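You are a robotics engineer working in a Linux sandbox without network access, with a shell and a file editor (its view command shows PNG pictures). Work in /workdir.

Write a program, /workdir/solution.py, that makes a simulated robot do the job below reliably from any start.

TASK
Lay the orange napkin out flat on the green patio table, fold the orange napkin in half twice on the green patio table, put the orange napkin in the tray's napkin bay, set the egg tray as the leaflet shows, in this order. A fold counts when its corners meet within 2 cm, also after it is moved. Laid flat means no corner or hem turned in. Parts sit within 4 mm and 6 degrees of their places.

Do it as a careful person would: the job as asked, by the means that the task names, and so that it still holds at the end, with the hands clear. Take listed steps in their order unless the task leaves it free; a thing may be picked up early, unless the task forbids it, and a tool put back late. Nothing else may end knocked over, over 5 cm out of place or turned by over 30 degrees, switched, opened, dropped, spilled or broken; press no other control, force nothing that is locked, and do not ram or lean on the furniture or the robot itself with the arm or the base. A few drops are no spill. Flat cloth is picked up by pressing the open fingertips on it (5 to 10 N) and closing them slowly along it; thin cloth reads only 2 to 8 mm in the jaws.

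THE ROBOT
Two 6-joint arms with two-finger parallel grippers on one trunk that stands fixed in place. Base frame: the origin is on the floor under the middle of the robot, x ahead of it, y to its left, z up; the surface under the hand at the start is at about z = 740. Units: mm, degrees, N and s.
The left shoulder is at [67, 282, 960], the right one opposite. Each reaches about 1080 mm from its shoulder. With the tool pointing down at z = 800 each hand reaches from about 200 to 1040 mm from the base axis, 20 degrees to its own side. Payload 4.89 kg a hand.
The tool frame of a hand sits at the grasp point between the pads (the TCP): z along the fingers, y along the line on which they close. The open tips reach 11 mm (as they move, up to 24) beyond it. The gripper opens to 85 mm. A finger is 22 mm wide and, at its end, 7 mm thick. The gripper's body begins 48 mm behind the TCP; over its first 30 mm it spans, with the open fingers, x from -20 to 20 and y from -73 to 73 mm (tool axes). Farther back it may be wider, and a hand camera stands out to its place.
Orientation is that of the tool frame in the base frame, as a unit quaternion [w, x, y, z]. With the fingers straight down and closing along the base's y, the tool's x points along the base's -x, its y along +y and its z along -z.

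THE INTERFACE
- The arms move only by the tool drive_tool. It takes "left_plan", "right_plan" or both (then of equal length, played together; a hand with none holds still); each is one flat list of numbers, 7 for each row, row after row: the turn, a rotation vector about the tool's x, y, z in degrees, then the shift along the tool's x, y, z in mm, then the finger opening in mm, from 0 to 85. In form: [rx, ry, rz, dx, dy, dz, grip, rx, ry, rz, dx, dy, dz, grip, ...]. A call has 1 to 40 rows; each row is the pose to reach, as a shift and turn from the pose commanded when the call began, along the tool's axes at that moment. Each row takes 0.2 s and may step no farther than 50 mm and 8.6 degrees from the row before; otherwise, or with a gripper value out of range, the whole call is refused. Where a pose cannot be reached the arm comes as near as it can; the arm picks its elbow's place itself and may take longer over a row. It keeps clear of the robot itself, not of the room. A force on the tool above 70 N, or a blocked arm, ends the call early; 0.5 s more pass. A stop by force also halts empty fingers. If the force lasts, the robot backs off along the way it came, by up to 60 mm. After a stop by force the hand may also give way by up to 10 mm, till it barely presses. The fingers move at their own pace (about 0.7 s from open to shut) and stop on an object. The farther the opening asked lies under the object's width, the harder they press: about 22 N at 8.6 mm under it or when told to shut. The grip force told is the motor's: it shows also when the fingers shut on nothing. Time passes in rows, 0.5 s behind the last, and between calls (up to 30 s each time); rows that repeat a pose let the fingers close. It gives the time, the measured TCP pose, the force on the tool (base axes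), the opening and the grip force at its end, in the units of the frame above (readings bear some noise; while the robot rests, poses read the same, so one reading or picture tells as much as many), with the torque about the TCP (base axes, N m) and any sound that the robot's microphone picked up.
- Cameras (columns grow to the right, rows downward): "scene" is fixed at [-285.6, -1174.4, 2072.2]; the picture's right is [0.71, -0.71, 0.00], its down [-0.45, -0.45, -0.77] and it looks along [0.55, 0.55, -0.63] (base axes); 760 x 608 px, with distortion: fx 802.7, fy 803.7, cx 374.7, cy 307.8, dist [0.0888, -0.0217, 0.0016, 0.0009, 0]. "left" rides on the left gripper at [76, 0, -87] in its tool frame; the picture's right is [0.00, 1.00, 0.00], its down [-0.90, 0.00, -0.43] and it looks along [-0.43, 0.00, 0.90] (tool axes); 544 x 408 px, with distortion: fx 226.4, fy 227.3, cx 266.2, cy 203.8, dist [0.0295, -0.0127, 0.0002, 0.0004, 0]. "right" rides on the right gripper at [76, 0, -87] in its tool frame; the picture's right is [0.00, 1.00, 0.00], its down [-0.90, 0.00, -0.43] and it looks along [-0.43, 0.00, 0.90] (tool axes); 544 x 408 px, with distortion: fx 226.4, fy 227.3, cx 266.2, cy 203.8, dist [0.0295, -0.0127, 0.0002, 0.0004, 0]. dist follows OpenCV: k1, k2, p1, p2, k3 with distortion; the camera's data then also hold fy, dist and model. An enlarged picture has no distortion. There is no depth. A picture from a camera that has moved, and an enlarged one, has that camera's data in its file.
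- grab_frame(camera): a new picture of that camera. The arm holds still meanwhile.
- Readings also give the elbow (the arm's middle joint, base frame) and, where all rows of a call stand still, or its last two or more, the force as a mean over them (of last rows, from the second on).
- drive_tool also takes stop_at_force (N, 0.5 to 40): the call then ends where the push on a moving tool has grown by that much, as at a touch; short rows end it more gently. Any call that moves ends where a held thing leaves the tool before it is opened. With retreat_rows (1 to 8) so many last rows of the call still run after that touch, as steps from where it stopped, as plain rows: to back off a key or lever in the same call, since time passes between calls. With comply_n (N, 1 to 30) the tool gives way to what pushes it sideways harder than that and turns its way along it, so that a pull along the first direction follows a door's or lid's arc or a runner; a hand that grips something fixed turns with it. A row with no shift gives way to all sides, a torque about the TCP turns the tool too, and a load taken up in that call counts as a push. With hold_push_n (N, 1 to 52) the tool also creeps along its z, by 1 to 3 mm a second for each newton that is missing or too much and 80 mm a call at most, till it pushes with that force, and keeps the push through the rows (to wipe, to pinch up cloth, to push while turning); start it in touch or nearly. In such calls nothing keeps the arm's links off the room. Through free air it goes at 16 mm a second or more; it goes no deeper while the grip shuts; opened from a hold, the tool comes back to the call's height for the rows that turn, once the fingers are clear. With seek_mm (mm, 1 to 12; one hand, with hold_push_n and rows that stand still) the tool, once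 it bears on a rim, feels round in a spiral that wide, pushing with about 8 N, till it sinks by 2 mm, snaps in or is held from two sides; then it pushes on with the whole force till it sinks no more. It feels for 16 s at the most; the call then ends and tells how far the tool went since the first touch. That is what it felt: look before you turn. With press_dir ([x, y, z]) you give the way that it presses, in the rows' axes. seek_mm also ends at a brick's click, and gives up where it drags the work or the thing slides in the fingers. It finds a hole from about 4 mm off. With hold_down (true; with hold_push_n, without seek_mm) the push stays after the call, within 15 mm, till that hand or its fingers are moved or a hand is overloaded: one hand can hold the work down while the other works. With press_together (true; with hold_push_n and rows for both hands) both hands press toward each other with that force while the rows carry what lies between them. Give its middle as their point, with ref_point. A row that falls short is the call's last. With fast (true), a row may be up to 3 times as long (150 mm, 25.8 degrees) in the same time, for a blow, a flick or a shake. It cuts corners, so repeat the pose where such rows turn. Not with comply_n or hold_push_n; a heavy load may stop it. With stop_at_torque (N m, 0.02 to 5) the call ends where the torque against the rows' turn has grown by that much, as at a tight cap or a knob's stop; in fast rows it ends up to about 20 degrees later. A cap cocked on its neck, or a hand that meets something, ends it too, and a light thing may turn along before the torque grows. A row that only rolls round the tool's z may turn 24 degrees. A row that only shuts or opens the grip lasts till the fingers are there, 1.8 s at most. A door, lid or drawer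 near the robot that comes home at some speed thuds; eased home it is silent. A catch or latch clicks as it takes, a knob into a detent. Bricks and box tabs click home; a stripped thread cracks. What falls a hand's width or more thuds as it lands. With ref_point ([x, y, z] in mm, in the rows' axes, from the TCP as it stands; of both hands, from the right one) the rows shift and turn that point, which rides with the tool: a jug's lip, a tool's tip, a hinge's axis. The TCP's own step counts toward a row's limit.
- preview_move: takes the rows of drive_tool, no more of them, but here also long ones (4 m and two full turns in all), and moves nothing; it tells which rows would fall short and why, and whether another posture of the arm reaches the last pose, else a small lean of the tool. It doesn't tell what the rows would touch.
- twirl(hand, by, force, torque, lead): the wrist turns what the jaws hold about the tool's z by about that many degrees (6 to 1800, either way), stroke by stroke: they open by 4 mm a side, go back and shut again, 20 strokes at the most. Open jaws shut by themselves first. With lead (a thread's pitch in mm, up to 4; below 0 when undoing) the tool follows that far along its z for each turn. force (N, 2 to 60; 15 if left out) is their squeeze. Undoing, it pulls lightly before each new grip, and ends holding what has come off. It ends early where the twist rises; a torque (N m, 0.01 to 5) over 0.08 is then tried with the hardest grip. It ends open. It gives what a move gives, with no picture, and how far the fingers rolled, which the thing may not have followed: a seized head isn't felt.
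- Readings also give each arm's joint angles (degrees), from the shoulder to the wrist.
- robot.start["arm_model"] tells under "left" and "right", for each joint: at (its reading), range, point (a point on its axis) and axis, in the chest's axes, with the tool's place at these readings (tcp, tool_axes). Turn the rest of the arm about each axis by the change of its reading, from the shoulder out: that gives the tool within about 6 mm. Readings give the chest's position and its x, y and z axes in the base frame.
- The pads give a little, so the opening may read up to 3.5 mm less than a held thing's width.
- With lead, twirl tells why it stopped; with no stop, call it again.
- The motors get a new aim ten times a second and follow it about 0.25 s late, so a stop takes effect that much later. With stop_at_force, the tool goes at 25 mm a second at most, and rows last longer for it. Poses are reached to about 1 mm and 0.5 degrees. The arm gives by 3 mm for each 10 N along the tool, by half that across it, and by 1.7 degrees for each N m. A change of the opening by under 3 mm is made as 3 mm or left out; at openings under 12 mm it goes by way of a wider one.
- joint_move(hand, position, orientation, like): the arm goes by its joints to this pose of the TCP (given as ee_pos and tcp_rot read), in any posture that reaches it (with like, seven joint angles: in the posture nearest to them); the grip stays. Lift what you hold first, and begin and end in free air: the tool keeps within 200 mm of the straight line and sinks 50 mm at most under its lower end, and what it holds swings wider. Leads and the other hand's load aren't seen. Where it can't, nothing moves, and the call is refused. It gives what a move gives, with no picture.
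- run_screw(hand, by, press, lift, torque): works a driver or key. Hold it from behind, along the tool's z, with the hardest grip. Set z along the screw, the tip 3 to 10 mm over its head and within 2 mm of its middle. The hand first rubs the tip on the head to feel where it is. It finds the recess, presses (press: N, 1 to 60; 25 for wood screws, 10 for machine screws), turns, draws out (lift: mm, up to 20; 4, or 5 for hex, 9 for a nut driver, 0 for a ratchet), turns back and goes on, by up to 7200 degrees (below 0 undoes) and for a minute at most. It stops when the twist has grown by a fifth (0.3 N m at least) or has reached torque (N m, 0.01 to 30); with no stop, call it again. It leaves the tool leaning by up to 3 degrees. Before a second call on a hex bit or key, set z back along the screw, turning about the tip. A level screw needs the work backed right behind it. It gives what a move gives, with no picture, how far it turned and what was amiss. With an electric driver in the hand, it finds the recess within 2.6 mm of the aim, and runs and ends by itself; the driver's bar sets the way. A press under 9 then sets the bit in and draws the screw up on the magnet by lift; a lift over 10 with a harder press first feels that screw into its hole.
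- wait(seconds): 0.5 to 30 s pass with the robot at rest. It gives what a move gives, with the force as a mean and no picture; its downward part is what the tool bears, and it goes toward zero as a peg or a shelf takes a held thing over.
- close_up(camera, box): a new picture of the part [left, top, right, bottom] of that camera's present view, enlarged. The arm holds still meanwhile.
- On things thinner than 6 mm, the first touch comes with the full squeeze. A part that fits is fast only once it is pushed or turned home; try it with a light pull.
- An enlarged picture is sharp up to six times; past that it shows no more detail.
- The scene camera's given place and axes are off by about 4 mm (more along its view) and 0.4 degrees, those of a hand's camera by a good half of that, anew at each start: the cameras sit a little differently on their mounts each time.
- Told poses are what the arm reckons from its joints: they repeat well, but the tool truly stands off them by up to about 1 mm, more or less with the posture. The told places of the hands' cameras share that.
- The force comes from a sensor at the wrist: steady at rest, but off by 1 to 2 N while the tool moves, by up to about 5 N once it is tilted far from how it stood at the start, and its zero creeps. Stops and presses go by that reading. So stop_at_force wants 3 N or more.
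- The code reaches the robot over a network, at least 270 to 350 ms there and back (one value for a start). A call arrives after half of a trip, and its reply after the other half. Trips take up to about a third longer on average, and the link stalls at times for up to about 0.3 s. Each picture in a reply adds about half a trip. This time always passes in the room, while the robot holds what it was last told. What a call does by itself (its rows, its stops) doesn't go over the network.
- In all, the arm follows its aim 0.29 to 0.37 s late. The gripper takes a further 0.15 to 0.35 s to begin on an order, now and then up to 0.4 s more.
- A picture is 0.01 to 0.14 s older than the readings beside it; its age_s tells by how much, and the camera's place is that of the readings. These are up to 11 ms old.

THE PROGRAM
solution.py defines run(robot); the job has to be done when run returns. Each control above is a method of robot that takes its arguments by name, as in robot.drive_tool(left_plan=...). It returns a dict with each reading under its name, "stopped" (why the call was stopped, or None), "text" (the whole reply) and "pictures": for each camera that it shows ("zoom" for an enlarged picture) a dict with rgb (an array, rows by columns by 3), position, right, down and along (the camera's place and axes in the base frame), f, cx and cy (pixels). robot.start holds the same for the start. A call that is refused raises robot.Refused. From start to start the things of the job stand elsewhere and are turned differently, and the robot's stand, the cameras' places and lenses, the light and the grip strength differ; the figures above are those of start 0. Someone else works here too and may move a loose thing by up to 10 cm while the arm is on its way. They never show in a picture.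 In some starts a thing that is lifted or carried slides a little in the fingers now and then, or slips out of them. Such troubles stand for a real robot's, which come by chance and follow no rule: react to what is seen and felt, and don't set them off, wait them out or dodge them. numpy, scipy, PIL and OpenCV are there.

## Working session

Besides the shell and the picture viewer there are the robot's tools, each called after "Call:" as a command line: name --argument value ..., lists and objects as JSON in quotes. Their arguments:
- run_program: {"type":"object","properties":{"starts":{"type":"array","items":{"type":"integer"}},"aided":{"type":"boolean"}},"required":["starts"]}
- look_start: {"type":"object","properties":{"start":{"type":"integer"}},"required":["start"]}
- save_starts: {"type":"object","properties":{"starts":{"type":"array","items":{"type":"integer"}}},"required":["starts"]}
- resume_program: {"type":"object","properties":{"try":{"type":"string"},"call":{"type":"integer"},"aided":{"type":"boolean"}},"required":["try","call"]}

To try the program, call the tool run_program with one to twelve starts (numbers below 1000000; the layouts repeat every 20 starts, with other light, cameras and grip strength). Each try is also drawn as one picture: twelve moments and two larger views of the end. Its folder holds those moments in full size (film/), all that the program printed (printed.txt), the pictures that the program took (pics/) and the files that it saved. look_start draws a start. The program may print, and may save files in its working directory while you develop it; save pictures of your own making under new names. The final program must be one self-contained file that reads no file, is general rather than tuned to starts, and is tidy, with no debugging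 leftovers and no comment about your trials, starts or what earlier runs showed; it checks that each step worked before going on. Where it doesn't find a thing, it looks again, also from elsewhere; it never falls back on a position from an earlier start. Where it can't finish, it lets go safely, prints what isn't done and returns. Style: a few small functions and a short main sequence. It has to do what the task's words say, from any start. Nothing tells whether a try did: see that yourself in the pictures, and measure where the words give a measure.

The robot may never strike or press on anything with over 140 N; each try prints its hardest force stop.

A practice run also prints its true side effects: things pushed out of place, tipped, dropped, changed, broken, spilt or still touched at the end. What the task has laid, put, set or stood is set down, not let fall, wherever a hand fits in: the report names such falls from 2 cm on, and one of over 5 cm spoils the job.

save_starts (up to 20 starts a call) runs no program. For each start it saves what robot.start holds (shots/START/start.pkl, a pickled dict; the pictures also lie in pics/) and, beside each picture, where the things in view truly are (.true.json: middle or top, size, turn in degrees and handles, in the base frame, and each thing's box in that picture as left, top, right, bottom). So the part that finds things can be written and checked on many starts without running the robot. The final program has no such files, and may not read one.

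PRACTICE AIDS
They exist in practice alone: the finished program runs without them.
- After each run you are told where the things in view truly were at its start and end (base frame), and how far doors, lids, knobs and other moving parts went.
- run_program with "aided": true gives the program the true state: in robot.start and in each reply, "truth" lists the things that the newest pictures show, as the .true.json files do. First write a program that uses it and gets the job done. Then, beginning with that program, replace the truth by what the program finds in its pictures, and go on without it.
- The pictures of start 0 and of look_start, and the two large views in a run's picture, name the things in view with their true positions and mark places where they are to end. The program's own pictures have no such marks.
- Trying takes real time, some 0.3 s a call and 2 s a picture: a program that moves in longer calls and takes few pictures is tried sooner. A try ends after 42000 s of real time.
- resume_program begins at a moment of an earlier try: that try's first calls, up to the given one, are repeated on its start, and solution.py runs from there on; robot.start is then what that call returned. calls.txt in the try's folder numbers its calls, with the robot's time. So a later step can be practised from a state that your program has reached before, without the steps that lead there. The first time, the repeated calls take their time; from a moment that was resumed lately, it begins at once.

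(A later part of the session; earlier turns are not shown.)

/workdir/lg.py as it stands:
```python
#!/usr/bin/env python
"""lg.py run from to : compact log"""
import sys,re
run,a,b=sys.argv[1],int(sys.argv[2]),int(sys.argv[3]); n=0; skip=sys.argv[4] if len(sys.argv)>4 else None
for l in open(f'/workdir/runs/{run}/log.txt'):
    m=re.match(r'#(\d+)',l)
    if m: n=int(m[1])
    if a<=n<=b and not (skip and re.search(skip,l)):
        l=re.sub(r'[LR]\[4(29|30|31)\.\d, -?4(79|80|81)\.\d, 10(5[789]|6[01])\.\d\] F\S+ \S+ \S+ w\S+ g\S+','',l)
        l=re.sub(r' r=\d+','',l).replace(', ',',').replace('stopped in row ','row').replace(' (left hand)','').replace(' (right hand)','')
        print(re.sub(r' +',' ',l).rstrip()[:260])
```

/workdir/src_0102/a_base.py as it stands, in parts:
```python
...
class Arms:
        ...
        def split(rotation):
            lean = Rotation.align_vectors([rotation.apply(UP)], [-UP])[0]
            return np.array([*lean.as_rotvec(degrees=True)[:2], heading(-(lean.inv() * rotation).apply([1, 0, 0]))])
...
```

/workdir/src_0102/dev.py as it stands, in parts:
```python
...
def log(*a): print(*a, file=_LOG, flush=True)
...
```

View /workdir/v/a.png

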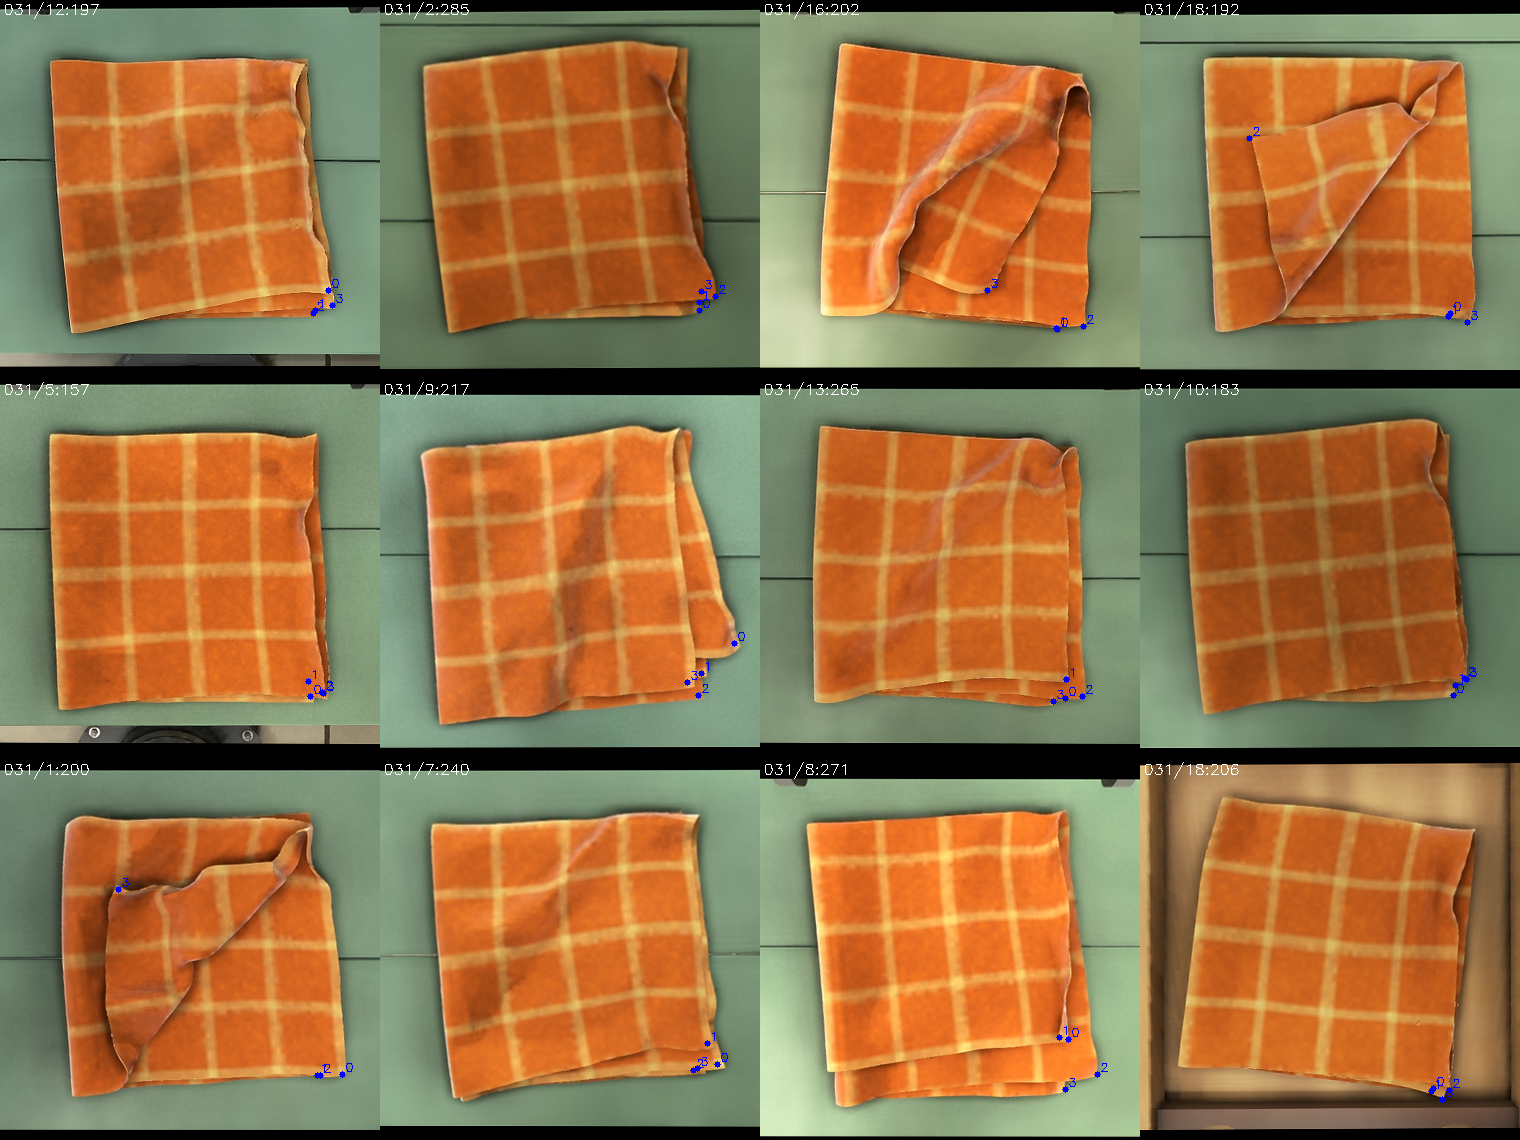

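```bash
cd /workdir && for s in 18:153:180 1:160:188 16:160:190 5:118:145; do IFS=: read a b c <<<$s; echo == $a; ./lg.py 031_start$a $b $c 'bring|release|sheet' | cut -c1-200; done
```

```text
== 18
#153 second_fold t=377.4 [[392,-70,744],[389,-71,743],[383,244,741],[380,232,741]]
#154 pinch t=381.4 L[400.2,232.5,800.2] F[-0.4,0.1,0.4] w38.3 g0.0 [[392,-70,744],[389,-71,743],[383,244,741],[380,232,741]] M[0.02,-0.06,0.01]
#155 touch_down t=384.6 L[402.1,234.2,763.4] F[-0.7,0.0,1.2] w38.9 g0.3 STOP row11: touch [[392,-70,744],[389,-71,743],[383,244,741],[380,235,741]]
#156 pinch t=386.8 L[402.1,234.1,763.1] F[-0.9,0.8,14.8] w39.7 g2.0 [[392,-70,744],[389,-71,743],[383,244,741],[380,235,741]] M[0.09,0.01,0.0]
 level 1.7 4 [-0.5,0.7,14.4]
#157 pinch t=390.4 L[401.9,217.7,765.1] F[-1.6,4.1,9.5] w9.9 g16.6 [[391,-69,744],[389,-69,743],[383,220,740],[381,220,752]] M[0.14,0.04,0.0]
#158 pinch t=391.9 L[401.9,217.7,765.1] F[-1.5,3.5,6.9] w9.9 g16.3 [[391,-69,744],[389,-69,743],[383,220,740],[381,220,752]] M[0.08,-0.01,-0.02]
#159 second_fold t=394.1 L[389.1,209.8,770.2] F[0.3,0.1,0.6] w9.9 g16.2 [[391,-69,744],[389,-69,743],[382,216,742],[378,213,748]]
#160 second_fold t=399.4 R[511.3,238.0,893.9] F[0.1,-0.2,-1.0] w38.3 g0.1 [[391,-69,744],[389,-69,743],[382,216,742],[378,213,748]]
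#161 see_corner close_up [[391,-69,744],[389,-69,743],[382,216,742],[378,213,748]] 0.48 766.0
 corner right (1,1) 1120 ([531,247],[-4,-4])
#162 pinch t=403.2 R[506.3,238.2,800.2] F[0.1,-0.6,0.3] w38.3 g0.1 [[391,-69,744],[389,-69,743],[382,216,742],[378,213,748]] M[0.07,0.02,0.01]
#163 touch_down t=406.4 R[507.3,236.9,763.2] F[-0.1,0.0,0.7] w38.3 g0.1 STOP row11: touch [[391,-69,744],[389,-69,743],[382,216,742],[378,213,748]]
#164 pinch t=408.6 R[507.2,236.7,762.9] F[0.8,-0.6,11.8] w38.9 g1.4 [[391,-69,744],[389,-69,743],[382,216,742],[378,213,748]] M[0.03,0.0,-0.06]
 level 1.7 -3 [0.7,0.0,11.5]
#165 pinch t=412.1 R[507.3,222.6,764.8] F[-0.9,6.7,11.1] w10.4 g21.1 [[394,-67,744],[391,-68,743],[381,216,741],[378,213,748]] M[0.25,-0.03,0.04]
#166 pinch t=413.7 R[507.2,221.9,764.8] F[0.6,5.5,9.1] w10.4 g20.2 [[394,-67,744],[391,-68,743],[381,216,741],[378,213,748]] M[0.2,-0.04,0.03]
#167 swing t=415.9 L[390.8,173.7,830.7] F[0.7,0.3,-0.1] w9.9 g16.1 R[509.7,173.4,829.3] F[-0.5,0.2,-0.6] w10.4 g20.1 [[394,-68,744],[391,-68,743],[385,181,798],[380,177,809]]
#168 see_corner close_up [[394,-68,744],[391,-68,743],[385,181,799],[380,177,809]] 0.4 823.0
 corner left (-1,1) 0 None
#169 see_corner close_up [[394,-68,744],[391,-68,743],[385,181,798],[380,177,809]] 0.4 823.0
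 corner right (1,1) 0 None
#170 swing t=420.3 L[397.7,-20.8,827.1] F[3.4,-0.1,0.3] w9.9 g15.7 R[520.1,-18.8,830.8] F[-2.1,1.2,1.5] w9.9 g19.6 [[393,-67,744],[391,-68,743],[514,72,751],[385,-9,810]]
#171 see_corner close_up [[393,-67,744],[391,-68,743],[514,72,751],[386,-9,810]] 0.26 826.0
 corner left (-1,-1) 1088 ([390,-69],[3,4])
#172 see_corner close_up [[393,-67,744],[391,-68,743],[514,72,751],[386,-9,810]] 0.26 827.0
 corner right (1,-1) 1342 ([547,-66],[3,5])
#173 swing t=424.0 L[403.3,-55.9,769.3] F[4.3,-0.2,0.7] w9.9 g16.0 R[527.4,-53.2,773.0] F[-3.0,1.4,3.1] w2.3 g24.5 [[393,-68,743],[391,-68,742],[504,56,753],[391,-43,753]]
#174 slip_off t=425.6 L[402.1,-52.4,770.9] F[1.3,-0.3,0.1] w22.0 g0.1 R[527.5,-50.2,774.9] F[-0.1,0.3,1.8] w22.3 g0.0 [[393,-70,741],[391,-69,741],[502,58,750],[391,-45,765]]
#175 slip_off t=428.2 L[387.8,-69.9,876.9] F[1.1,-0.4,0.0] w22.0 g0.0 R[528.1,-67.7,885.3] F[-0.4,1.2,1.3] w22.3 g0.0 [[393,-69,743],[391,-68,742],[501,55,749],[394,-63,761]]
#179 see_napkin close_up [[393,-69,743],[391,-68,742],[501,55,749],[394,-63,761]] 0.25 776.0
#180 stroke t=441.5 R[401.8,-5.4,797.0] F[-0.2,-0.4,-0.1] w14.5 g0.0 [[393,-69,743],[391,-68,742],[501,55,749],[394,-63,761]]
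== 1
#160 see_napkin close_up [[407,79,751],[421,-220,742],[420,-223,741],[419,82,741]] 0.49 755.0
#161 second_fold t=407.6 [[407,79,751],[421,-220,742],[420,-223,741],[419,82,741]]
#162 pinch t=411.6 L[431.3,76.9,799.8] F[0.2,0.0,0.1] w38.0 g0.2 [[407,79,751],[421,-220,742],[420,-223,741],[419,82,741]] M[-0.01,0.04,0.0]
#163 touch_down t=414.9 L[430.2,76.5,763.5] F[0.2,0.0,1.7] w38.0 g0.2 STOP row11: touch [[407,78,751],[421,-220,742],[420,-223,741],[419,83,741]]
#164 pinch t=417.0 L[430.2,76.6,763.2] F[-2.4,0.6,13.8] w38.9 g1.3 [[407,78,751],[421,-220,742],[420,-223,741],[419,83,741]] M[0.14,0.12,0.0]
 level 1.7 10 [-2.6,0.6,13.7]
#165 pinch t=420.6 L[430.8,61.9,764.8] F[0.0,6.2,10.4] w10.4 g15.6 [[412,60,765],[421,-220,742],[420,-223,741],[421,63,741]] M[0.11,0.16,-0.08]
#166 pinch t=422.2 L[430.8,61.4,765.2] F[0.1,3.8,8.0] w9.9 g14.9 [[412,59,765],[421,-220,742],[420,-223,741],[421,63,741]] M[0.05,0.09,-0.07]
#167 second_fold t=424.3 L[418.0,52.6,768.3] F[-1.1,-0.3,2.4] w9.9 g15.5 [[404,46,761],[421,-220,742],[420,-223,741],[421,57,743]]
#168 second_fold t=428.3 R[535.9,90.5,893.1] F[-0.6,-0.9,-0.4] w38.0 g0.1 [[404,46,761],[421,-220,742],[420,-223,741],[422,57,742]]
#169 see_corner close_up [[404,46,761],[421,-220,742],[420,-223,741],[422,57,743]] 0.47 769.0
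 corner right (1,1) 819 ([549,98],[-10,-5])
#170 pinch t=431.1 R[526.0,85.9,800.0] F[-0.8,-0.3,0.2] w38.0 g0.0 [[404,46,761],[421,-220,742],[420,-223,741],[422,57,742]] M[0.05,-0.1,0.01]
#171 touch_down t=434.3 R[525.1,86.7,763.5] F[-0.1,-0.3,1.2] w38.0 g0.0 STOP row11: touch [[404,46,761],[421,-220,742],[420,-223,741],[422,57,742]]
#172 pinch t=436.5 R[525.2,87.5,763.2] F[-3.4,-0.5,11.1] w38.9 g1.8 [[404,46,761],[421,-220,742],[420,-223,741],[421,57,743]] M[0.15,-0.02,0.02]
 level 1.7 10 [-2.6,-0.2,10.9]
#173 pinch t=440.0 R[526.5,71.9,765.1] F[-1.4,6.9,11.2] w10.4 g14.7 [[404,46,761],[424,-220,742],[422,-223,741],[421,57,743]] M[0.21,-0.01,-0.06]
#174 pinch t=442.2 R[526.6,71.0,765.0] F[-0.4,3.5,7.1] w9.3 g24.9 [[404,46,761],[424,-220,742],[422,-223,741],[422,57,743]] M[0.19,0.03,-0.05]
#175 swing t=444.4 L[419.9,16.8,829.0] F[-0.8,0.1,1.3] w9.9 g15.5 R[530.8,24.1,830.7] F[-0.3,-0.6,-0.3] w2.3 g24.7 [[403,15,821],[424,-220,742],[422,-223,741],[453,73,745]]
#176 see_corner close_up [[404,15,821],[424,-220,742],[422,-223,741],[454,73,744]] 0.42 826.0
 corner left (-1,1) 63 None
#177 see_corner close_up [[404,15,821],[424,-220,742],[422,-223,741],[454,73,744]] 0.42 826.0
 corner right (1,1) 0 None
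#178 swing t=448.8 L[431.2,-172.1,825.2] F[2.5,0.4,1.9] w9.9 g15.3 R[552.5,-167.4,830.5] F[-4.1,-0.8,-1.2] w2.3 g24.4 [[416,-170,822],[424,-220,742],[422,-223,741],[534,-97,757]]
#179 see_corner close_up [[416,-170,822],[424,-220,742],[422,-223,741],[534,-97,758]] 0.24 826.0
 corner left (-1,-1) 1259 ([423,-224],[3,1])
#180 see_corner close_up [[416,-170,822],[424,-220,742],[422,-223,741],[534,-97,757]] 0.24 826.0
 corner right (1,-1) 1153 ([577,-212],[-2,7])
#181 swing t=451.7 L[436.2,-210.3,770.1] F[3.6,1.0,2.2] w9.9 g16.2 R[557.2,-200.4,772.7] F[-4.1,-1.6,0.5] w2.3 g24.5 [[423,-210,771],[422,-220,742],[422,-223,741],[533,-100,756]]
#182 slip_off t=453.3 L[434.3,-207.3,772.6] F[-1.2,-0.2,2.1] w22.0 g0.0 R[558.1,-196.3,775.0] F[0.1,-0.9,-2.1] w22.3 g0.0 [[423,-212,774],[423,-221,742],[422,-223,741],[532,-100,756]]
#183 slip_off t=455.9 L[421.6,-224.1,877.9] F[-1.1,-0.3,2.2] w22.0 g0.0 R[557.4,-214.7,884.8] F[0.0,-0.6,-2.4] w22.3 g0.1 [[424,-228,752],[423,-220,742],[422,-223,741],[533,-100,756]]
#187 see_napkin close_up [[424,-228,752],[423,-220,742],[422,-223,741],[533,-100,756]] 0.25 768.0
#188 stroke t=471.8 R[435.5,-165.5,796.4] F[-0.7,-0.3,-0.1] w13.9 g0.1 [[424,-228,752],[423,-220,742],[422,-223,741],[533,-100,756]]
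== 16
#160 second_fold t=394.7 [[404,-81,741],[411,-76,756],[425,233,743],[430,236,741]]
#161 pinch t=398.6 L[446.2,223.1,800.5] F[-0.4,0.6,0.0] w37.8 g0.1 [[404,-81,741],[411,-76,756],[425,233,743],[430,236,741]] M[-0.08,-0.06,0.02]
#162 touch_down t=401.9 L[445.9,223.7,764.1] F[0.0,0.3,1.8] w37.8 g0.1 STOP row11: touch [[404,-81,741],[411,-76,756],[423,233,744],[430,236,741]]
#163 pinch t=404.0 L[445.5,223.0,763.5] F[-0.9,2.9,11.7] w38.7 g1.2 [[404,-81,741],[411,-76,756],[423,232,744],[430,235,741]] M[0.15,0.13,-0.01]
 level 1.7 14 [-0.5,2.3,11.7]
#164 pinch t=406.2 L[445.5,223.0,763.5] F[-0.9,3.0,11.5] w38.7 g1.5 [[404,-81,741],[411,-76,756],[423,232,744],[430,235,741]] M[0.14,0.11,0.02]
 level 1.44 14 [-0.5,2.4,11.5]
#165 pinch t=408.4 L[445.6,223.1,763.6] F[-2.1,1.1,12.2] w38.4 g1.3 [[404,-81,741],[411,-76,756],[423,232,744],[430,235,741]] M[0.02,0.12,0.01]
 level 1.2 7 [-1.7,0.5,12.2]
#166 pinch t=411.9 L[444.2,205.1,766.0] F[2.2,0.6,2.1] w9.3 g19.7 [[403,-80,741],[410,-75,756],[425,210,756],[435,208,740]] M[-0.06,0.24,-0.02]
#167 pinch t=413.5 L[444.3,204.8,765.2] F[-1.7,1.3,15.9] w9.3 g19.6 [[403,-80,741],[410,-75,756],[425,210,756],[435,208,740]] M[-0.05,0.19,-0.01]
#168 second_fold t=415.7 L[431.9,200.8,770.4] F[-2.2,1.9,-1.4] w9.3 g19.7 [[403,-80,741],[410,-75,756],[420,206,753],[438,204,744]]
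#169 second_fold t=420.2 R[551.6,219.3,892.8] F[-0.6,-0.3,0.4] w38.1 g0.1 [[403,-80,741],[410,-75,756],[419,206,753],[438,204,744]]
#170 see_corner close_up [[403,-80,741],[410,-75,756],[419,206,753],[438,204,744]] 0.49 768.0
 corner right (1,1) 1153 ([574,225],[-3,-2])
#171 pinch t=423.1 R[550.7,216.3,800.9] F[0.5,0.0,0.3] w38.1 g0.0 [[403,-80,741],[410,-75,756],[419,206,753],[438,204,744]] M[-0.01,0.07,0.0]
#172 touch_down t=426.2 R[551.1,216.8,765.9] F[-0.4,0.0,1.7] w38.1 g0.7 STOP row11: touch [[403,-80,741],[410,-75,756],[419,206,753],[438,204,744]]
#173 pinch t=428.4 R[549.7,216.6,763.3] F[-0.2,-0.3,12.1] w39.0 g2.6 [[403,-80,741],[410,-75,756],[419,206,753],[438,204,744]] M[0.19,0.07,0.0]
 level 1.7 18 [-0.7,-0.3,11.8]
#174 pinch t=430.5 R[549.8,216.3,763.4] F[1.4,-1.1,12.8] w38.7 g1.5 [[404,-80,741],[410,-75,756],[419,206,753],[438,204,744]] M[-0.03,0.0,-0.08]
 level 1.36 1 [0.9,-1.1,12.5]
#175 pinch t=434.1 R[548.6,201.5,765.0] F[0.4,2.9,11.9] w4.5 g4.0 [[409,-80,741],[416,-75,756],[419,206,753],[438,204,744]] M[-0.01,-0.02,0.02]
#176 pinch t=435.7 R[548.6,200.7,765.1] F[0.6,2.0,8.9] w4.5 g3.6 [[409,-80,741],[416,-75,756],[419,206,753],[438,204,744]] M[-0.01,-0.06,0.01]
#177 swing t=437.9 L[429.6,163.9,830.5] F[-1.9,2.6,-1.4] w9.3 g19.6 R[546.8,154.5,829.7] F[-0.7,-0.2,0.2] w2.6 g21.7 [[409,-80,741],[416,-75,756],[417,169,813],[436,167,804]]
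#178 see_corner close_up [[409,-80,741],[416,-75,756],[417,169,813],[436,167,804]] 0.4 828.0
 corner left (-1,1) 0 None
#179 see_corner close_up [[409,-80,741],[416,-75,756],[417,169,812],[436,167,804]] 0.4 828.0
 corner right (1,1) 0 None
#180 swing t=442.2 L[419.5,-29.6,826.2] F[-1.0,1.6,-1.3] w9.6 g20.5 R[541.3,-37.6,831.5] F[-2.7,-1.0,1.0] w2.6 g21.5 [[408,-76,741],[415,-71,756],[406,-19,814],[445,17,776]]
#181 see_corner close_up [[408,-76,741],[415,-71,756],[406,-19,814],[448,19,771]] 0.24 830.0
 corner left (-1,-1) 927 ([410,-74],[7,7])
#182 see_corner close_up [[408,-76,741],[415,-71,756],[407,-19,813],[459,25,763]] 0.24 830.0
 corner right (1,-1) 1271 ([562,-87],[2,5])
#183 swing t=445.1 L[425.0,-61.1,769.5] F[-2.5,1.9,1.2] w9.3 g20.4 R[543.9,-73.2,772.6] F[-0.5,-1.2,1.4] w2.6 g21.8 [[407,-76,741],[411,-72,749],[411,-51,759],[440,-23,759]]
#184 slip_off t=446.7 L[423.9,-58.3,772.3] F[-2.1,1.1,0.8] w22.4 g0.0 R[544.4,-70.2,774.5] F[-0.6,-1.8,0.9] w22.4 g0.0 [[407,-78,741],[411,-74,748],[416,-55,773],[440,-27,758]]
#185 slip_off t=449.3 L[409.1,-73.5,876.1] F[-2.1,1.3,-1.6] w22.4 g0.0 R[542.7,-87.2,884.7] F[-0.6,-1.6,0.5] w22.4 g0.1 [[407,-80,741],[410,-77,748],[412,-82,749],[440,-28,759]]
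#189 see_napkin close_up [[407,-80,741],[410,-77,748],[412,-82,749],[440,-28,759]] 0.26 772.0
#190 stroke t=462.5 R[425.5,-24.6,796.0] F[-0.1,0.0,1.1] w14.1 g0.2 [[407,-80,741],[410,-77,748],[412,-82,749],[440,-28,759]]
== 5
#118 pinch t=303.9 L[465.8,180.2,801.0] F[0.7,-0.9,0.6] w38.2 g0.1 [[443,-124,741],[451,-124,745],[444,190,741],[444,186,742]] M[0.12,0.12,-0.01]
#119 touch_down t=307.2 L[466.3,180.7,763.9] F[0.6,-0.1,1.6] w38.2 g0.2 STOP row11: touch [[443,-124,741],[451,-124,745],[443,190,741],[444,187,742]]
#120 pinch t=309.4 L[466.2,180.1,763.5] F[1.1,2.4,11.1] w38.9 g2.1 [[443,-124,741],[451,-124,745],[443,190,741],[444,187,742]] M[-0.02,0.14,-0.03]
 level 1.7 -20 [0.4,3.3,10.5]
#121 pinch t=311.7 L[466.5,180.3,763.7] F[0.8,1.0,11.7] w38.5 g1.7 [[443,-124,741],[451,-124,745],[443,190,741],[444,186,742]] M[0.29,0.03,-0.09]
 level 2.31 12 [0.1,1.9,11.1]
#122 pinch t=315.3 L[465.4,165.4,765.0] F[0.3,4.6,9.3] w5.0 g7.3 [[440,-120,741],[449,-121,745],[441,164,741],[442,165,746]] M[0.15,0.04,0.03]
#123 pinch t=316.9 L[465.5,164.7,765.1] F[0.7,3.8,6.0] w5.0 g7.1 [[440,-120,741],[449,-121,745],[441,164,741],[442,164,746]] M[0.01,0.05,0.02]
#124 second_fold t=319.1 L[452.5,158.0,770.1] F[-1.0,-0.6,3.2] w4.7 g6.4 [[440,-120,741],[449,-121,745],[443,161,740],[441,161,743]]
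#125 second_fold t=323.5 R[576.4,179.2,893.2] F[0.0,-0.4,0.4] w37.4 g0.0 [[440,-120,741],[449,-121,745],[443,161,740],[442,161,743]]
#126 see_corner close_up [[440,-120,741],[449,-121,745],[443,161,740],[442,161,743]] 0.48 777.0
 corner right (1,1) 876 ([589,191],[-12,2])
#127 pinch t=326.5 R[565.7,181.2,800.3] F[0.4,0.1,0.7] w37.4 g0.0 [[440,-120,741],[449,-121,745],[443,161,740],[442,161,743]] M[-0.01,0.04,0.01]
#128 touch_down t=329.7 R[565.5,181.2,763.6] F[0.2,-0.6,2.1] w37.4 g0.0 STOP row11: touch [[440,-120,741],[449,-121,745],[443,161,740],[442,161,743]]
#129 pinch t=331.9 R[565.3,182.0,763.2] F[-2.6,-1.5,12.1] w38.5 g2.8 [[440,-120,741],[449,-121,745],[443,161,740],[441,161,743]] M[-0.09,0.16,0.04]
 level 1.7 -4 [-3.0,-1.6,11.4]
#130 pinch t=335.5 R[566.0,165.3,764.9] F[0.5,3.6,11.4] w2.2 g19.1 [[442,-119,741],[451,-121,744],[443,161,740],[442,161,743]] M[-0.06,0.19,-0.04]
#131 pinch t=337.2 R[566.0,165.4,765.0] F[0.5,2.3,9.9] w2.2 g18.8 [[442,-119,741],[451,-121,744],[443,161,740],[442,161,743]] M[-0.07,0.24,-0.03]
#132 swing t=339.4 L[453.8,119.4,830.5] F[-1.2,-1.8,2.2] w4.7 g6.0 R[566.6,118.8,829.7] F[-0.1,0.1,0.0] w2.2 g19.1 [[442,-120,741],[451,-121,744],[445,122,800],[443,122,803]]
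#133 see_corner close_up [[442,-120,741],[451,-121,744],[445,122,800],[443,123,803]] 0.4 831.0
 corner left (-1,1) 0 None
#134 see_corner close_up [[442,-120,741],[451,-121,744],[445,122,800],[443,123,803]] 0.4 831.0
 corner right (1,1) 0 None
#135 swing t=343.9 L[455.4,-74.4,828.3] F[-1.1,-0.3,0.8] w4.3 g5.8 R[576.6,-76.5,832.8] F[-1.0,-1.4,0.8] w2.2 g18.6 [[442,-119,741],[451,-121,744],[446,-58,802],[444,-60,805]]
#136 see_corner close_up [[442,-119,741],[451,-121,744],[446,-58,802],[444,-60,805]] 0.26 830.0
 corner left (-1,-1) 1142 ([446,-123],[3,4])
#137 see_corner close_up [[442,-119,741],[451,-121,744],[446,-58,802],[444,-60,805]] 0.26 830.0
 corner right (1,-1) 1193 ([602,-120],[4,10])
#138 swing t=347.1 L[459.0,-110.9,769.8] F[-1.0,0.0,0.7] w4.3 g4.9 R[582.2,-107.5,772.3] F[-1.1,-1.7,0.9] w2.2 g18.6 [[442,-121,744],[451,-121,745],[449,-94,746],[447,-96,749]]
#139 slip_off t=348.7 L[458.1,-107.5,771.9] F[-1.5,-0.4,0.1] w21.6 g0.2 R[581.9,-104.0,774.4] F[-0.1,-2.4,-0.4] w22.0 g0.1 [[442,-123,741],[451,-122,742],[451,-91,763],[450,-92,765]]
#140 slip_off t=351.4 L[444.4,-123.5,877.3] F[-2.4,-0.1,0.5] w21.6 g0.1 R[582.1,-121.9,884.8] F[0.0,-1.7,-0.4] w22.0 g0.0 [[441,-125,741],[450,-123,742],[450,-111,761],[449,-112,761]]
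#144 see_napkin close_up [[441,-125,741],[450,-123,742],[450,-111,761],[449,-112,761]] 0.26 761.0
#145 stroke t=367.3 R[455.4,-59.4,796.3] F[-0.4,0.0,0.4] w14.0 g0.1 [[441,-125,741],[450,-123,742],[450,-111,761],[449,-112,761]]
```

```bash
cd /workdir && cat > w2.py <<'E'
import re,glob,sys,ast,numpy as np
for run in sorted(glob.glob('runs/0%s_start*'%sys.argv[1])):
    try: L=open(run+'/log.txt').read().split('\n')
    except: continue
    idx=[i for i,l in enumerate(L) if re.match(r'#\d+ second_fold',l)]
    starts=[i for k,i in enumerate(idx) if k==0 or any('see_napkin' in l for l in L[idx[k-1]:i])]
    for i in starts:
        out=[]; near=None; lev=[]
        for l in L[i+1:i+70]:
            if 'see_napkin close_up' in l:
                c=np.array(ast.literal_eval(re.search(r'(\[\[.*\]\])',l)[1])); out.append('max %d'%max(np.linalg.norm((a-b)[:2]) for a in c for b in c)); break
            m=re.match(r'#(\d+) (\S+) t=\S+ r=\d+ (.*)',l)
            if l.startswith('   level'): lev.append(l.split()[1]+'/'+l.split()[2])
            if not m: continue
            hs=re.findall(r'([LR])\[([^\]]*)\] F\[([^\]]*)\] w(\S+) g(\S+)',m[3])
            if m[2]=='pinch' and near is None: near=hs[0][0]; first=m[1]
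            if m[2]=='pinch' and float(hs[0][3])<20 and lev: out.append(f"{hs[0][0]}({lev[-1]}) w{hs[0][3]}"); lev=[]
            if m[2]=='swing':
                n=[h for h in hs if h[0]==near][0]; f=[h for h in hs if h[0]!=near][0]
                out.append(f"[{n[3]} g{float(n[4]):.0f} dF{float(n[2].split(',')[0])-float(f[2].split(',')[0]):.0f}]")
        print(run[5:].replace('_start','/'),first,*out)
E
python w2.py 31; python w2.py 30; python w2.py 18
```

```text
031/1 140 L(1.66/-4) w3.2 R(1.37/12) w0.0 max 305
031/1 162 L(1.7/10) w10.4 R(1.7/10) w10.4 [9.9 g16 dF-0] [9.9 g15 dF7] [9.9 g16 dF8] max 168
031/10 144 R(2.12/4) w2.5 L(1.7/7) w3.2 [2.0 g18 dF1] [2.0 g18 dF2] [2.0 g18 dF7] max 24
031/12 159 L(1.7/12) w2.4 R(1.7/12) w2.4 [2.0 g15 dF0] [2.0 g15 dF1] [2.0 g15 dF3] max 23
031/13 227 L(1.7/1) w10.5 R(1.7/6) w4.1 [9.2 g35 dF-0] [9.2 g34 dF4] [9.2 g35 dF1] max 34
031/16 161 L(1.2/7) w9.3 R(1.36/1) w4.5 [9.3 g20 dF-1] [9.6 g20 dF2] [9.3 g20 dF-2] max 61
031/18 154 L(1.7/4) w9.9 R(1.7/-3) w10.4 [9.9 g16 dF1] [9.9 g16 dF6] [9.9 g16 dF7] max 165
031/2 246 R(1.99/10) w2.4 L(1.7/5) w2.4 [2.4 g35 dF-1] [2.4 g34 dF6] [2.4 g34 dF10] max 12
031/4 301 L(1.7/-1) w4.9
031/5 118 L(2.31/12) w5.0 R(1.7/-4) w2.2 [4.7 g6 dF-1] [4.3 g6 dF-0] [4.3 g5 dF0] max 16
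031/7 202 R(1.7/-4) w1.9 L(1.7/4) w4.5 [1.9 g30 dF-0] [1.9 g30 dF9] [1.9 g30 dF8] max 30
031/8 232 R(1.97/7) w2.4 L(1.7/-1) w2.4 [2.4 g6 dF1] [2.4 g7 dF4] [2.4 g6 dF5] max 33
031/9 179 L(1.7/1) w4.4 R(1.7/1) w2.7 [2.1 g35 dF1] [2.1 g34 dF7] [2.1 g35 dF10] max 21
030/0 180 L(1.7/5) w2.2 R(1.7/6) w2.2 [2.2 g22 dF-0] [2.2 g22 dF-2] [2.2 g22 dF-1] max 19
030/12 127 L(1.7/-5) w7.2 R(1.7/-1) w0.0 max 306
030/12 245 L(1.7/5) w5.2 R(1.7/8) w2.0 [2.0 g44 dF0] [2.0 g43 dF1] [2.0 g44 dF2] max 41
030/13 157 L(1.49/-6) w3.7 R(3.16/-4) w10.9 [2.0 g36 dF-0] [2.0 g35 dF0] [2.0 g35 dF1] max 26
030/16 184 L(1.46/8) w2.9 R(1.7/11) w0.0 max 297
030/16 201 L(1.7/2) w2.9 R(1.7/2) w0.0 max 293
030/16 217 L(1.7/8) w2.9 R(1.7/3) w1.6 [2.9 g8 dF-2] [2.9 g8 dF-2] max 284
030/16 237 L(1.7/0) w2.9 R(1.7/8) w2.6 [2.9 g5 dF-2] [2.9 g5 dF-2] [2.9 g5 dF-1] max 33
030/18 160 L(1.7/5) w2.3 R(-0.15/10) w0.0 max 304
030/18 180 L(1.7/-1) w3.2 R(2.04/5) w1.7 [3.2 g23 dF0] [2.9 g22 dF1] [2.9 g22 dF1] max 20
030/19 127 L(1.7/6) w2.9 R(1.7/9) w3.2 [2.3 g12 dF-1] [2.3 g13 dF0] [2.3 g13 dF-0] max 28
030/3 131 L(1.42/0) w3.2 R(1.7/6) w2.1 [2.3 g6 dF-0] [2.3 g6 dF0] [2.3 g6 dF1] max 149
030/5 238 L(1.7/11) w3.2 R(1.7/10) w0.0 max 292
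030/5 254 L(1.7/-4) w4.0 R(1.7/-3) w2.2 [2.5 g34 dF-1] [2.5 g34 dF-2] max 293
030/5 274 L(1.7/8) w8.6 R(1.7/12) w8.3 [8.3 g19 dF-1] [7.9 g18 dF-2] [7.9 g17 dF-2] max 32
030/6 131 L(1.7/8) w4.4 R(1.7/12) w8.5 [4.4 g17 dF-0] [4.4 g17 dF0] [4.4 g17 dF-1] max 16
030/9 172 L(1.7/2) w2.7 R(1.7/3) w1.7 [2.3 g35 dF2] [2.3 g35 dF0] [2.3 g35 dF-0] max 24
030/9 305 L(1.7/11) w4.0 R(1.7/2) w2.3 [1.7 g35 dF2] [2.1 g35 dF1] [2.1 g36 dF1] max 20
018/0 146 [8.5 g20 dF0] [8.1 g20 dF-1] [8.1 g20 dF-1] max 19
018/0 332 [6.3 g11 dF-1] [3.0 g4 dF-2] [3.0 g4 dF-2] max 27
018/1 193 [7.5 g22 dF-0] [7.2 g22 dF2] [7.2 g22 dF-1] max 23
018/1 410
018/10 146 [3.5 g27 dF0] [3.2 g27 dF1] [3.2 g27 dF2] max 14
018/10 293 [2.0 g42 dF1] [2.0 g41 dF1] [2.0 g42 dF2] max 29
018/12 295 [2.4 g5 dF0] [2.4 g5 dF2] [2.4 g5 dF2] max 26
018/13 107 [3.1 g13 dF-1] [3.1 g13 dF0] [3.1 g12 dF1] max 24
018/16 163 [9.9 g17 dF-2] [9.9 g16 dF-2] [9.9 g17 dF-2] max 167
018/18 112 [8.7 g25 dF1] [7.5 g24 dF1] max 316
018/18 131 [2.9 g12 dF0] [2.9 g12 dF1] [2.9 g12 dF2] max 23
018/18 233 [5.2 g4 dF0] [4.9 g3 dF1] [4.9 g3 dF1] max 26
018/19 122 [3.6 g3 dF-1] [3.6 g2 dF0] [3.6 g2 dF0] max 28
018/19 346 [2.0 g13 dF-2] [2.0 g13 dF-0] [2.0 g13 dF-1] max 69
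018/2 125 [2.4 g24 dF0] [2.4 g24 dF0] [2.4 g25 dF2] max 183
018/2 274 [2.4 g34 dF1] [2.4 g35 dF1] [2.4 g35 dF1] max 205
018/6 121 [2.2 g22 dF-0] [1.9 g22 dF0] [1.9 g23 dF-0] max 12
018/7 160 [2.9 g15 dF-0] [2.6 g14 dF-1] [2.6 g14 dF-1] max 26
018/7 414 [7.7 g27 dF-0] [8.0 g29 dF1] [8.0 g29 dF0] max 196
```

```bash
cd /workdir && cat > w3.py <<'E'
import re,glob,sys,ast,numpy as np
rows=[]
for run in sorted(glob.glob('runs/03[01]_start*')+glob.glob('runs/018_start*')):
    try: L=open(run+'/log.txt').read().split('\n')
    except: continue
    idx=[i for i,l in enumerate(L) if re.match(r'#\d+ second_fold',l)]
    starts=[i for k,i in enumerate(idx) if k==0 or any('see_napkin' in l for l in L[idx[k-1]:i])]
    for i in starts:
        seq=[]
        for l in L[i+1:i+30]:
            m=re.match(r'#(\d+) (pinch|touch_down) t=\S+ r=\d+ ([LR])\[([^\]]*)\] F\[([^\]]*)\] w(\S+) g\S+.*?(\[\[.*\]\])',l)
            if m:
                seq.append((m[1],np.array(ast.literal_eval(m[4])),float(m[6]),np.array(ast.literal_eval(m[7]))))
                if float(m[6])<20: break
        if len(seq)<2 or seq[-1][2]>20: continue
        n,p,w,c=seq[-2]; _,p2,w2,c2=seq[-1]
        c0=seq[0][3]
        left=list(np.argsort(-c0[:,1])[:2]); left.sort(key=lambda j:(c2[j,2],c0[j,2]))
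        lo,hi=left; inner=p[1]-w/2
        res=''
        for l in L[i+1:i+70]:
            if 'see_napkin close_up' in l:
                cc=np.array(ast.literal_eval(re.search(r'(\[\[.*\]\])',l)[1])); res='max %d'%max(np.linalg.norm((a-b)[:2]) for a in cc for b in cc); break
        rows.append((w2,f"{run[5:].replace('_start','/'):7s}#{n} w{w2:4} bite lo/hi {c[lo,1]-inner:.0f}/{c[hi,1]-inner:.0f} inset {p[0]-c[lo,0]:.0f}/{p[0]-c[hi,0]:.0f} z0 {c[lo,2]-740}/{c[hi,2]-740} z1 {c2[lo,2]-740}/{c2[hi,2]-740} y1 {c2[lo,1]-p2[1]:.0f}/{c2[hi,1]-p2[1]:.0f} {res}"))
for r in sorted(rows): print(r[1])
E
python w3.py
```

```text
031/7  #204 w 1.9 bite lo/hi 29/16 inset 4/20 z0 1/1 z1 1/14 y1 -2/-4 max 30
018/6  #123 w 2.2 bite lo/hi 33/26 inset 25/20 z0 1/2 z1 0/8 y1 -0/-1 max 12
030/0  #182 w 2.2 bite lo/hi 25/25 inset 25/24 z0 1/2 z1 2/25 y1 2/-1 max 19
030/18 #162 w 2.3 bite lo/hi 23/10 inset 17/10 z0 3/17 z1 1/20 y1 -4/-2 max 304
018/2  #127 w 2.4 bite lo/hi 29/27 inset 23/-7 z0 1/8 z1 1/25 y1 4/-1 max 183
018/2  #276 w 2.4 bite lo/hi 33/32 inset 25/-8 z0 1/9 z1 1/25 y1 17/-1 max 205
031/12 #161 w 2.4 bite lo/hi 28/24 inset 22/15 z0 1/16 z1 1/8 y1 -1/-1 max 23
031/2  #249 w 2.4 bite lo/hi 25/18 inset 21/23 z0 1/8 z1 15/16 y1 -1/-2 max 12
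031/8  #235 w 2.4 bite lo/hi 30/17 inset -2/12 z0 1/20 z1 1/25 y1 -2/-0 max 33
018/10 #295 w 2.5 bite lo/hi 33/30 inset 24/18 z0 1/12 z1 1/26 y1 1/2 max 29
031/10 #147 w 2.5 bite lo/hi 28/24 inset 21/22 z0 1/1 z1 0/7 y1 -2/-2 max 24
030/9  #174 w 2.7 bite lo/hi 29/24 inset 12/24 z0 6/6 z1 14/24 y1 0/1 max 24
018/18 #133 w 2.9 bite lo/hi 36/11 inset 22/14 z0 1/1 z1 2/11 y1 -2/-2 max 23
018/19 #348 w 2.9 bite lo/hi 27/30 inset 22/23 z0 1/12 z1 0/6 y1 0/-1 max 69
018/7  #162 w 2.9 bite lo/hi 30/27 inset 22/11 z0 1/16 z1 12/15 y1 -2/-0 max 26
030/16 #187 w 2.9 bite lo/hi 34/32 inset 23/22 z0 1/4 z1 2/24 y1 0/2 max 297
030/16 #203 w 2.9 bite lo/hi 27/25 inset 14/22 z0 1/12 z1 3/26 y1 -2/2 max 293
030/16 #219 w 2.9 bite lo/hi 25/28 inset 5/20 z0 1/6 z1 3/26 y1 -2/2 max 284
030/16 #239 w 2.9 bite lo/hi 17/12 inset 9/25 z0 1/7 z1 1/15 y1 -3/-5 max 33
030/19 #129 w 2.9 bite lo/hi 34/28 inset 23/22 z0 2/3 z1 2/26 y1 3/3 max 28
030/18 #182 w 3.2 bite lo/hi 2/23 inset 7/9 z0 17/13 z1 12/14 y1 -3/-1 max 20
030/3  #134 w 3.2 bite lo/hi 24/26 inset 25/19 z0 1/14 z1 0/2 y1 1/-1 max 149
030/5  #240 w 3.2 bite lo/hi 28/30 inset 27/23 z0 6/11 z1 2/8 y1 -1/-1 max 292
031/1  #145 w 3.2 bite lo/hi 30/23 inset 20/27 z0 1/4 z1 0/19 y1 2/0 max 305
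018/10 #148 w 3.5 bite lo/hi 31/21 inset 26/23 z0 1/2 z1 0/7 y1 -2/-0 max 14
018/12 #297 w 3.6 bite lo/hi 30/30 inset 14/8 z0 2/15 z1 3/20 y1 -1/-1 max 26
018/13 #109 w 3.7 bite lo/hi 36/35 inset 27/3 z0 1/11 z1 3/17 y1 1/-0 max 24
030/13 #162 w 3.7 bite lo/hi 25/25 inset 20/24 z0 9/10 z1 16/25 y1 1/4 max 26
030/5  #256 w 4.0 bite lo/hi 22/22 inset 26/15 z0 4/19 z1 1/28 y1 3/-1 max 293
030/9  #307 w 4.0 bite lo/hi 27/17 inset 15/31 z0 7/1 z1 9/13 y1 -2/-4 max 20
030/6  #133 w 4.4 bite lo/hi 28/18 inset 19/25 z0 1/5 z1 0/22 y1 0/1 max 16
031/9  #181 w 4.4 bite lo/hi 19/20 inset 17/22 z0 5/12 z1 12/12 y1 -3/-3 max 21
031/4  #303 w 4.9 bite lo/hi 26/20 inset 7/24 z0 1/1 z1 0/15 y1 1/2 
031/5  #121 w 5.0 bite lo/hi 29/25 inset 24/22 z0 1/2 z1 1/6 y1 -1/-0 max 16
018/18 #235 w 5.2 bite lo/hi 32/22 inset 22/23 z0 1/3 z1 1/9 y1 -1/-1 max 26
030/12 #247 w 5.2 bite lo/hi 28/15 inset 23/-2 z0 6/20 z1 11/25 y1 -5/-5 max 41
018/1  #412 w 6.4 bite lo/hi 29/19 inset 26/16 z0 1/8 z1 7/14 y1 9/-4 
018/0  #334 w 6.7 bite lo/hi 32/32 inset 25/21 z0 1/11 z1 2/17 y1 0/0 max 27
018/19 #124 w 7.2 bite lo/hi 33/30 inset 27/26 z0 4/6 z1 1/22 y1 4/7 max 28
030/12 #129 w 7.2 bite lo/hi 30/26 inset 24/-28 z0 3/14 z1 1/30 y1 3/-7 max 306
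018/1  #195 w 7.5 bite lo/hi 29/25 inset 19/18 z0 9/20 z1 9/25 y1 3/-16 max 23
018/7  #416 w 8.0 bite lo/hi 32/31 inset 19/22 z0 1/1 z1 0/8 y1 1/-1 max 196
018/0  #148 w 8.5 bite lo/hi 32/32 inset 22/21 z0 1/5 z1 10/14 y1 -1/6 max 19
030/5  #276 w 8.6 bite lo/hi 25/27 inset 24/24 z0 2/12 z1 3/23 y1 4/-2 max 32
031/16 #165 w 9.3 bite lo/hi 31/28 inset 16/23 z0 1/4 z1 0/16 y1 3/5 max 61
018/16 #165 w 9.9 bite lo/hi 37/30 inset 21/8 z0 9/18 z1 8/25 y1 10/2 max 167
031/18 #156 w 9.9 bite lo/hi 30/21 inset 19/22 z0 1/1 z1 0/12 y1 2/2 max 165
031/1  #164 w10.4 bite lo/hi 26/21 inset 11/23 z0 1/11 z1 1/25 y1 1/-2 max 168
031/13 #229 w10.5 bite lo/hi 31/28 inset 14/20 z0 1/3 z1 1/19 y1 1/4 max 34
018/18 #114 w10.7 bite lo/hi 37/26 inset 25/22 z0 1/2 z1 2/13 y1 8/3 max 316
```

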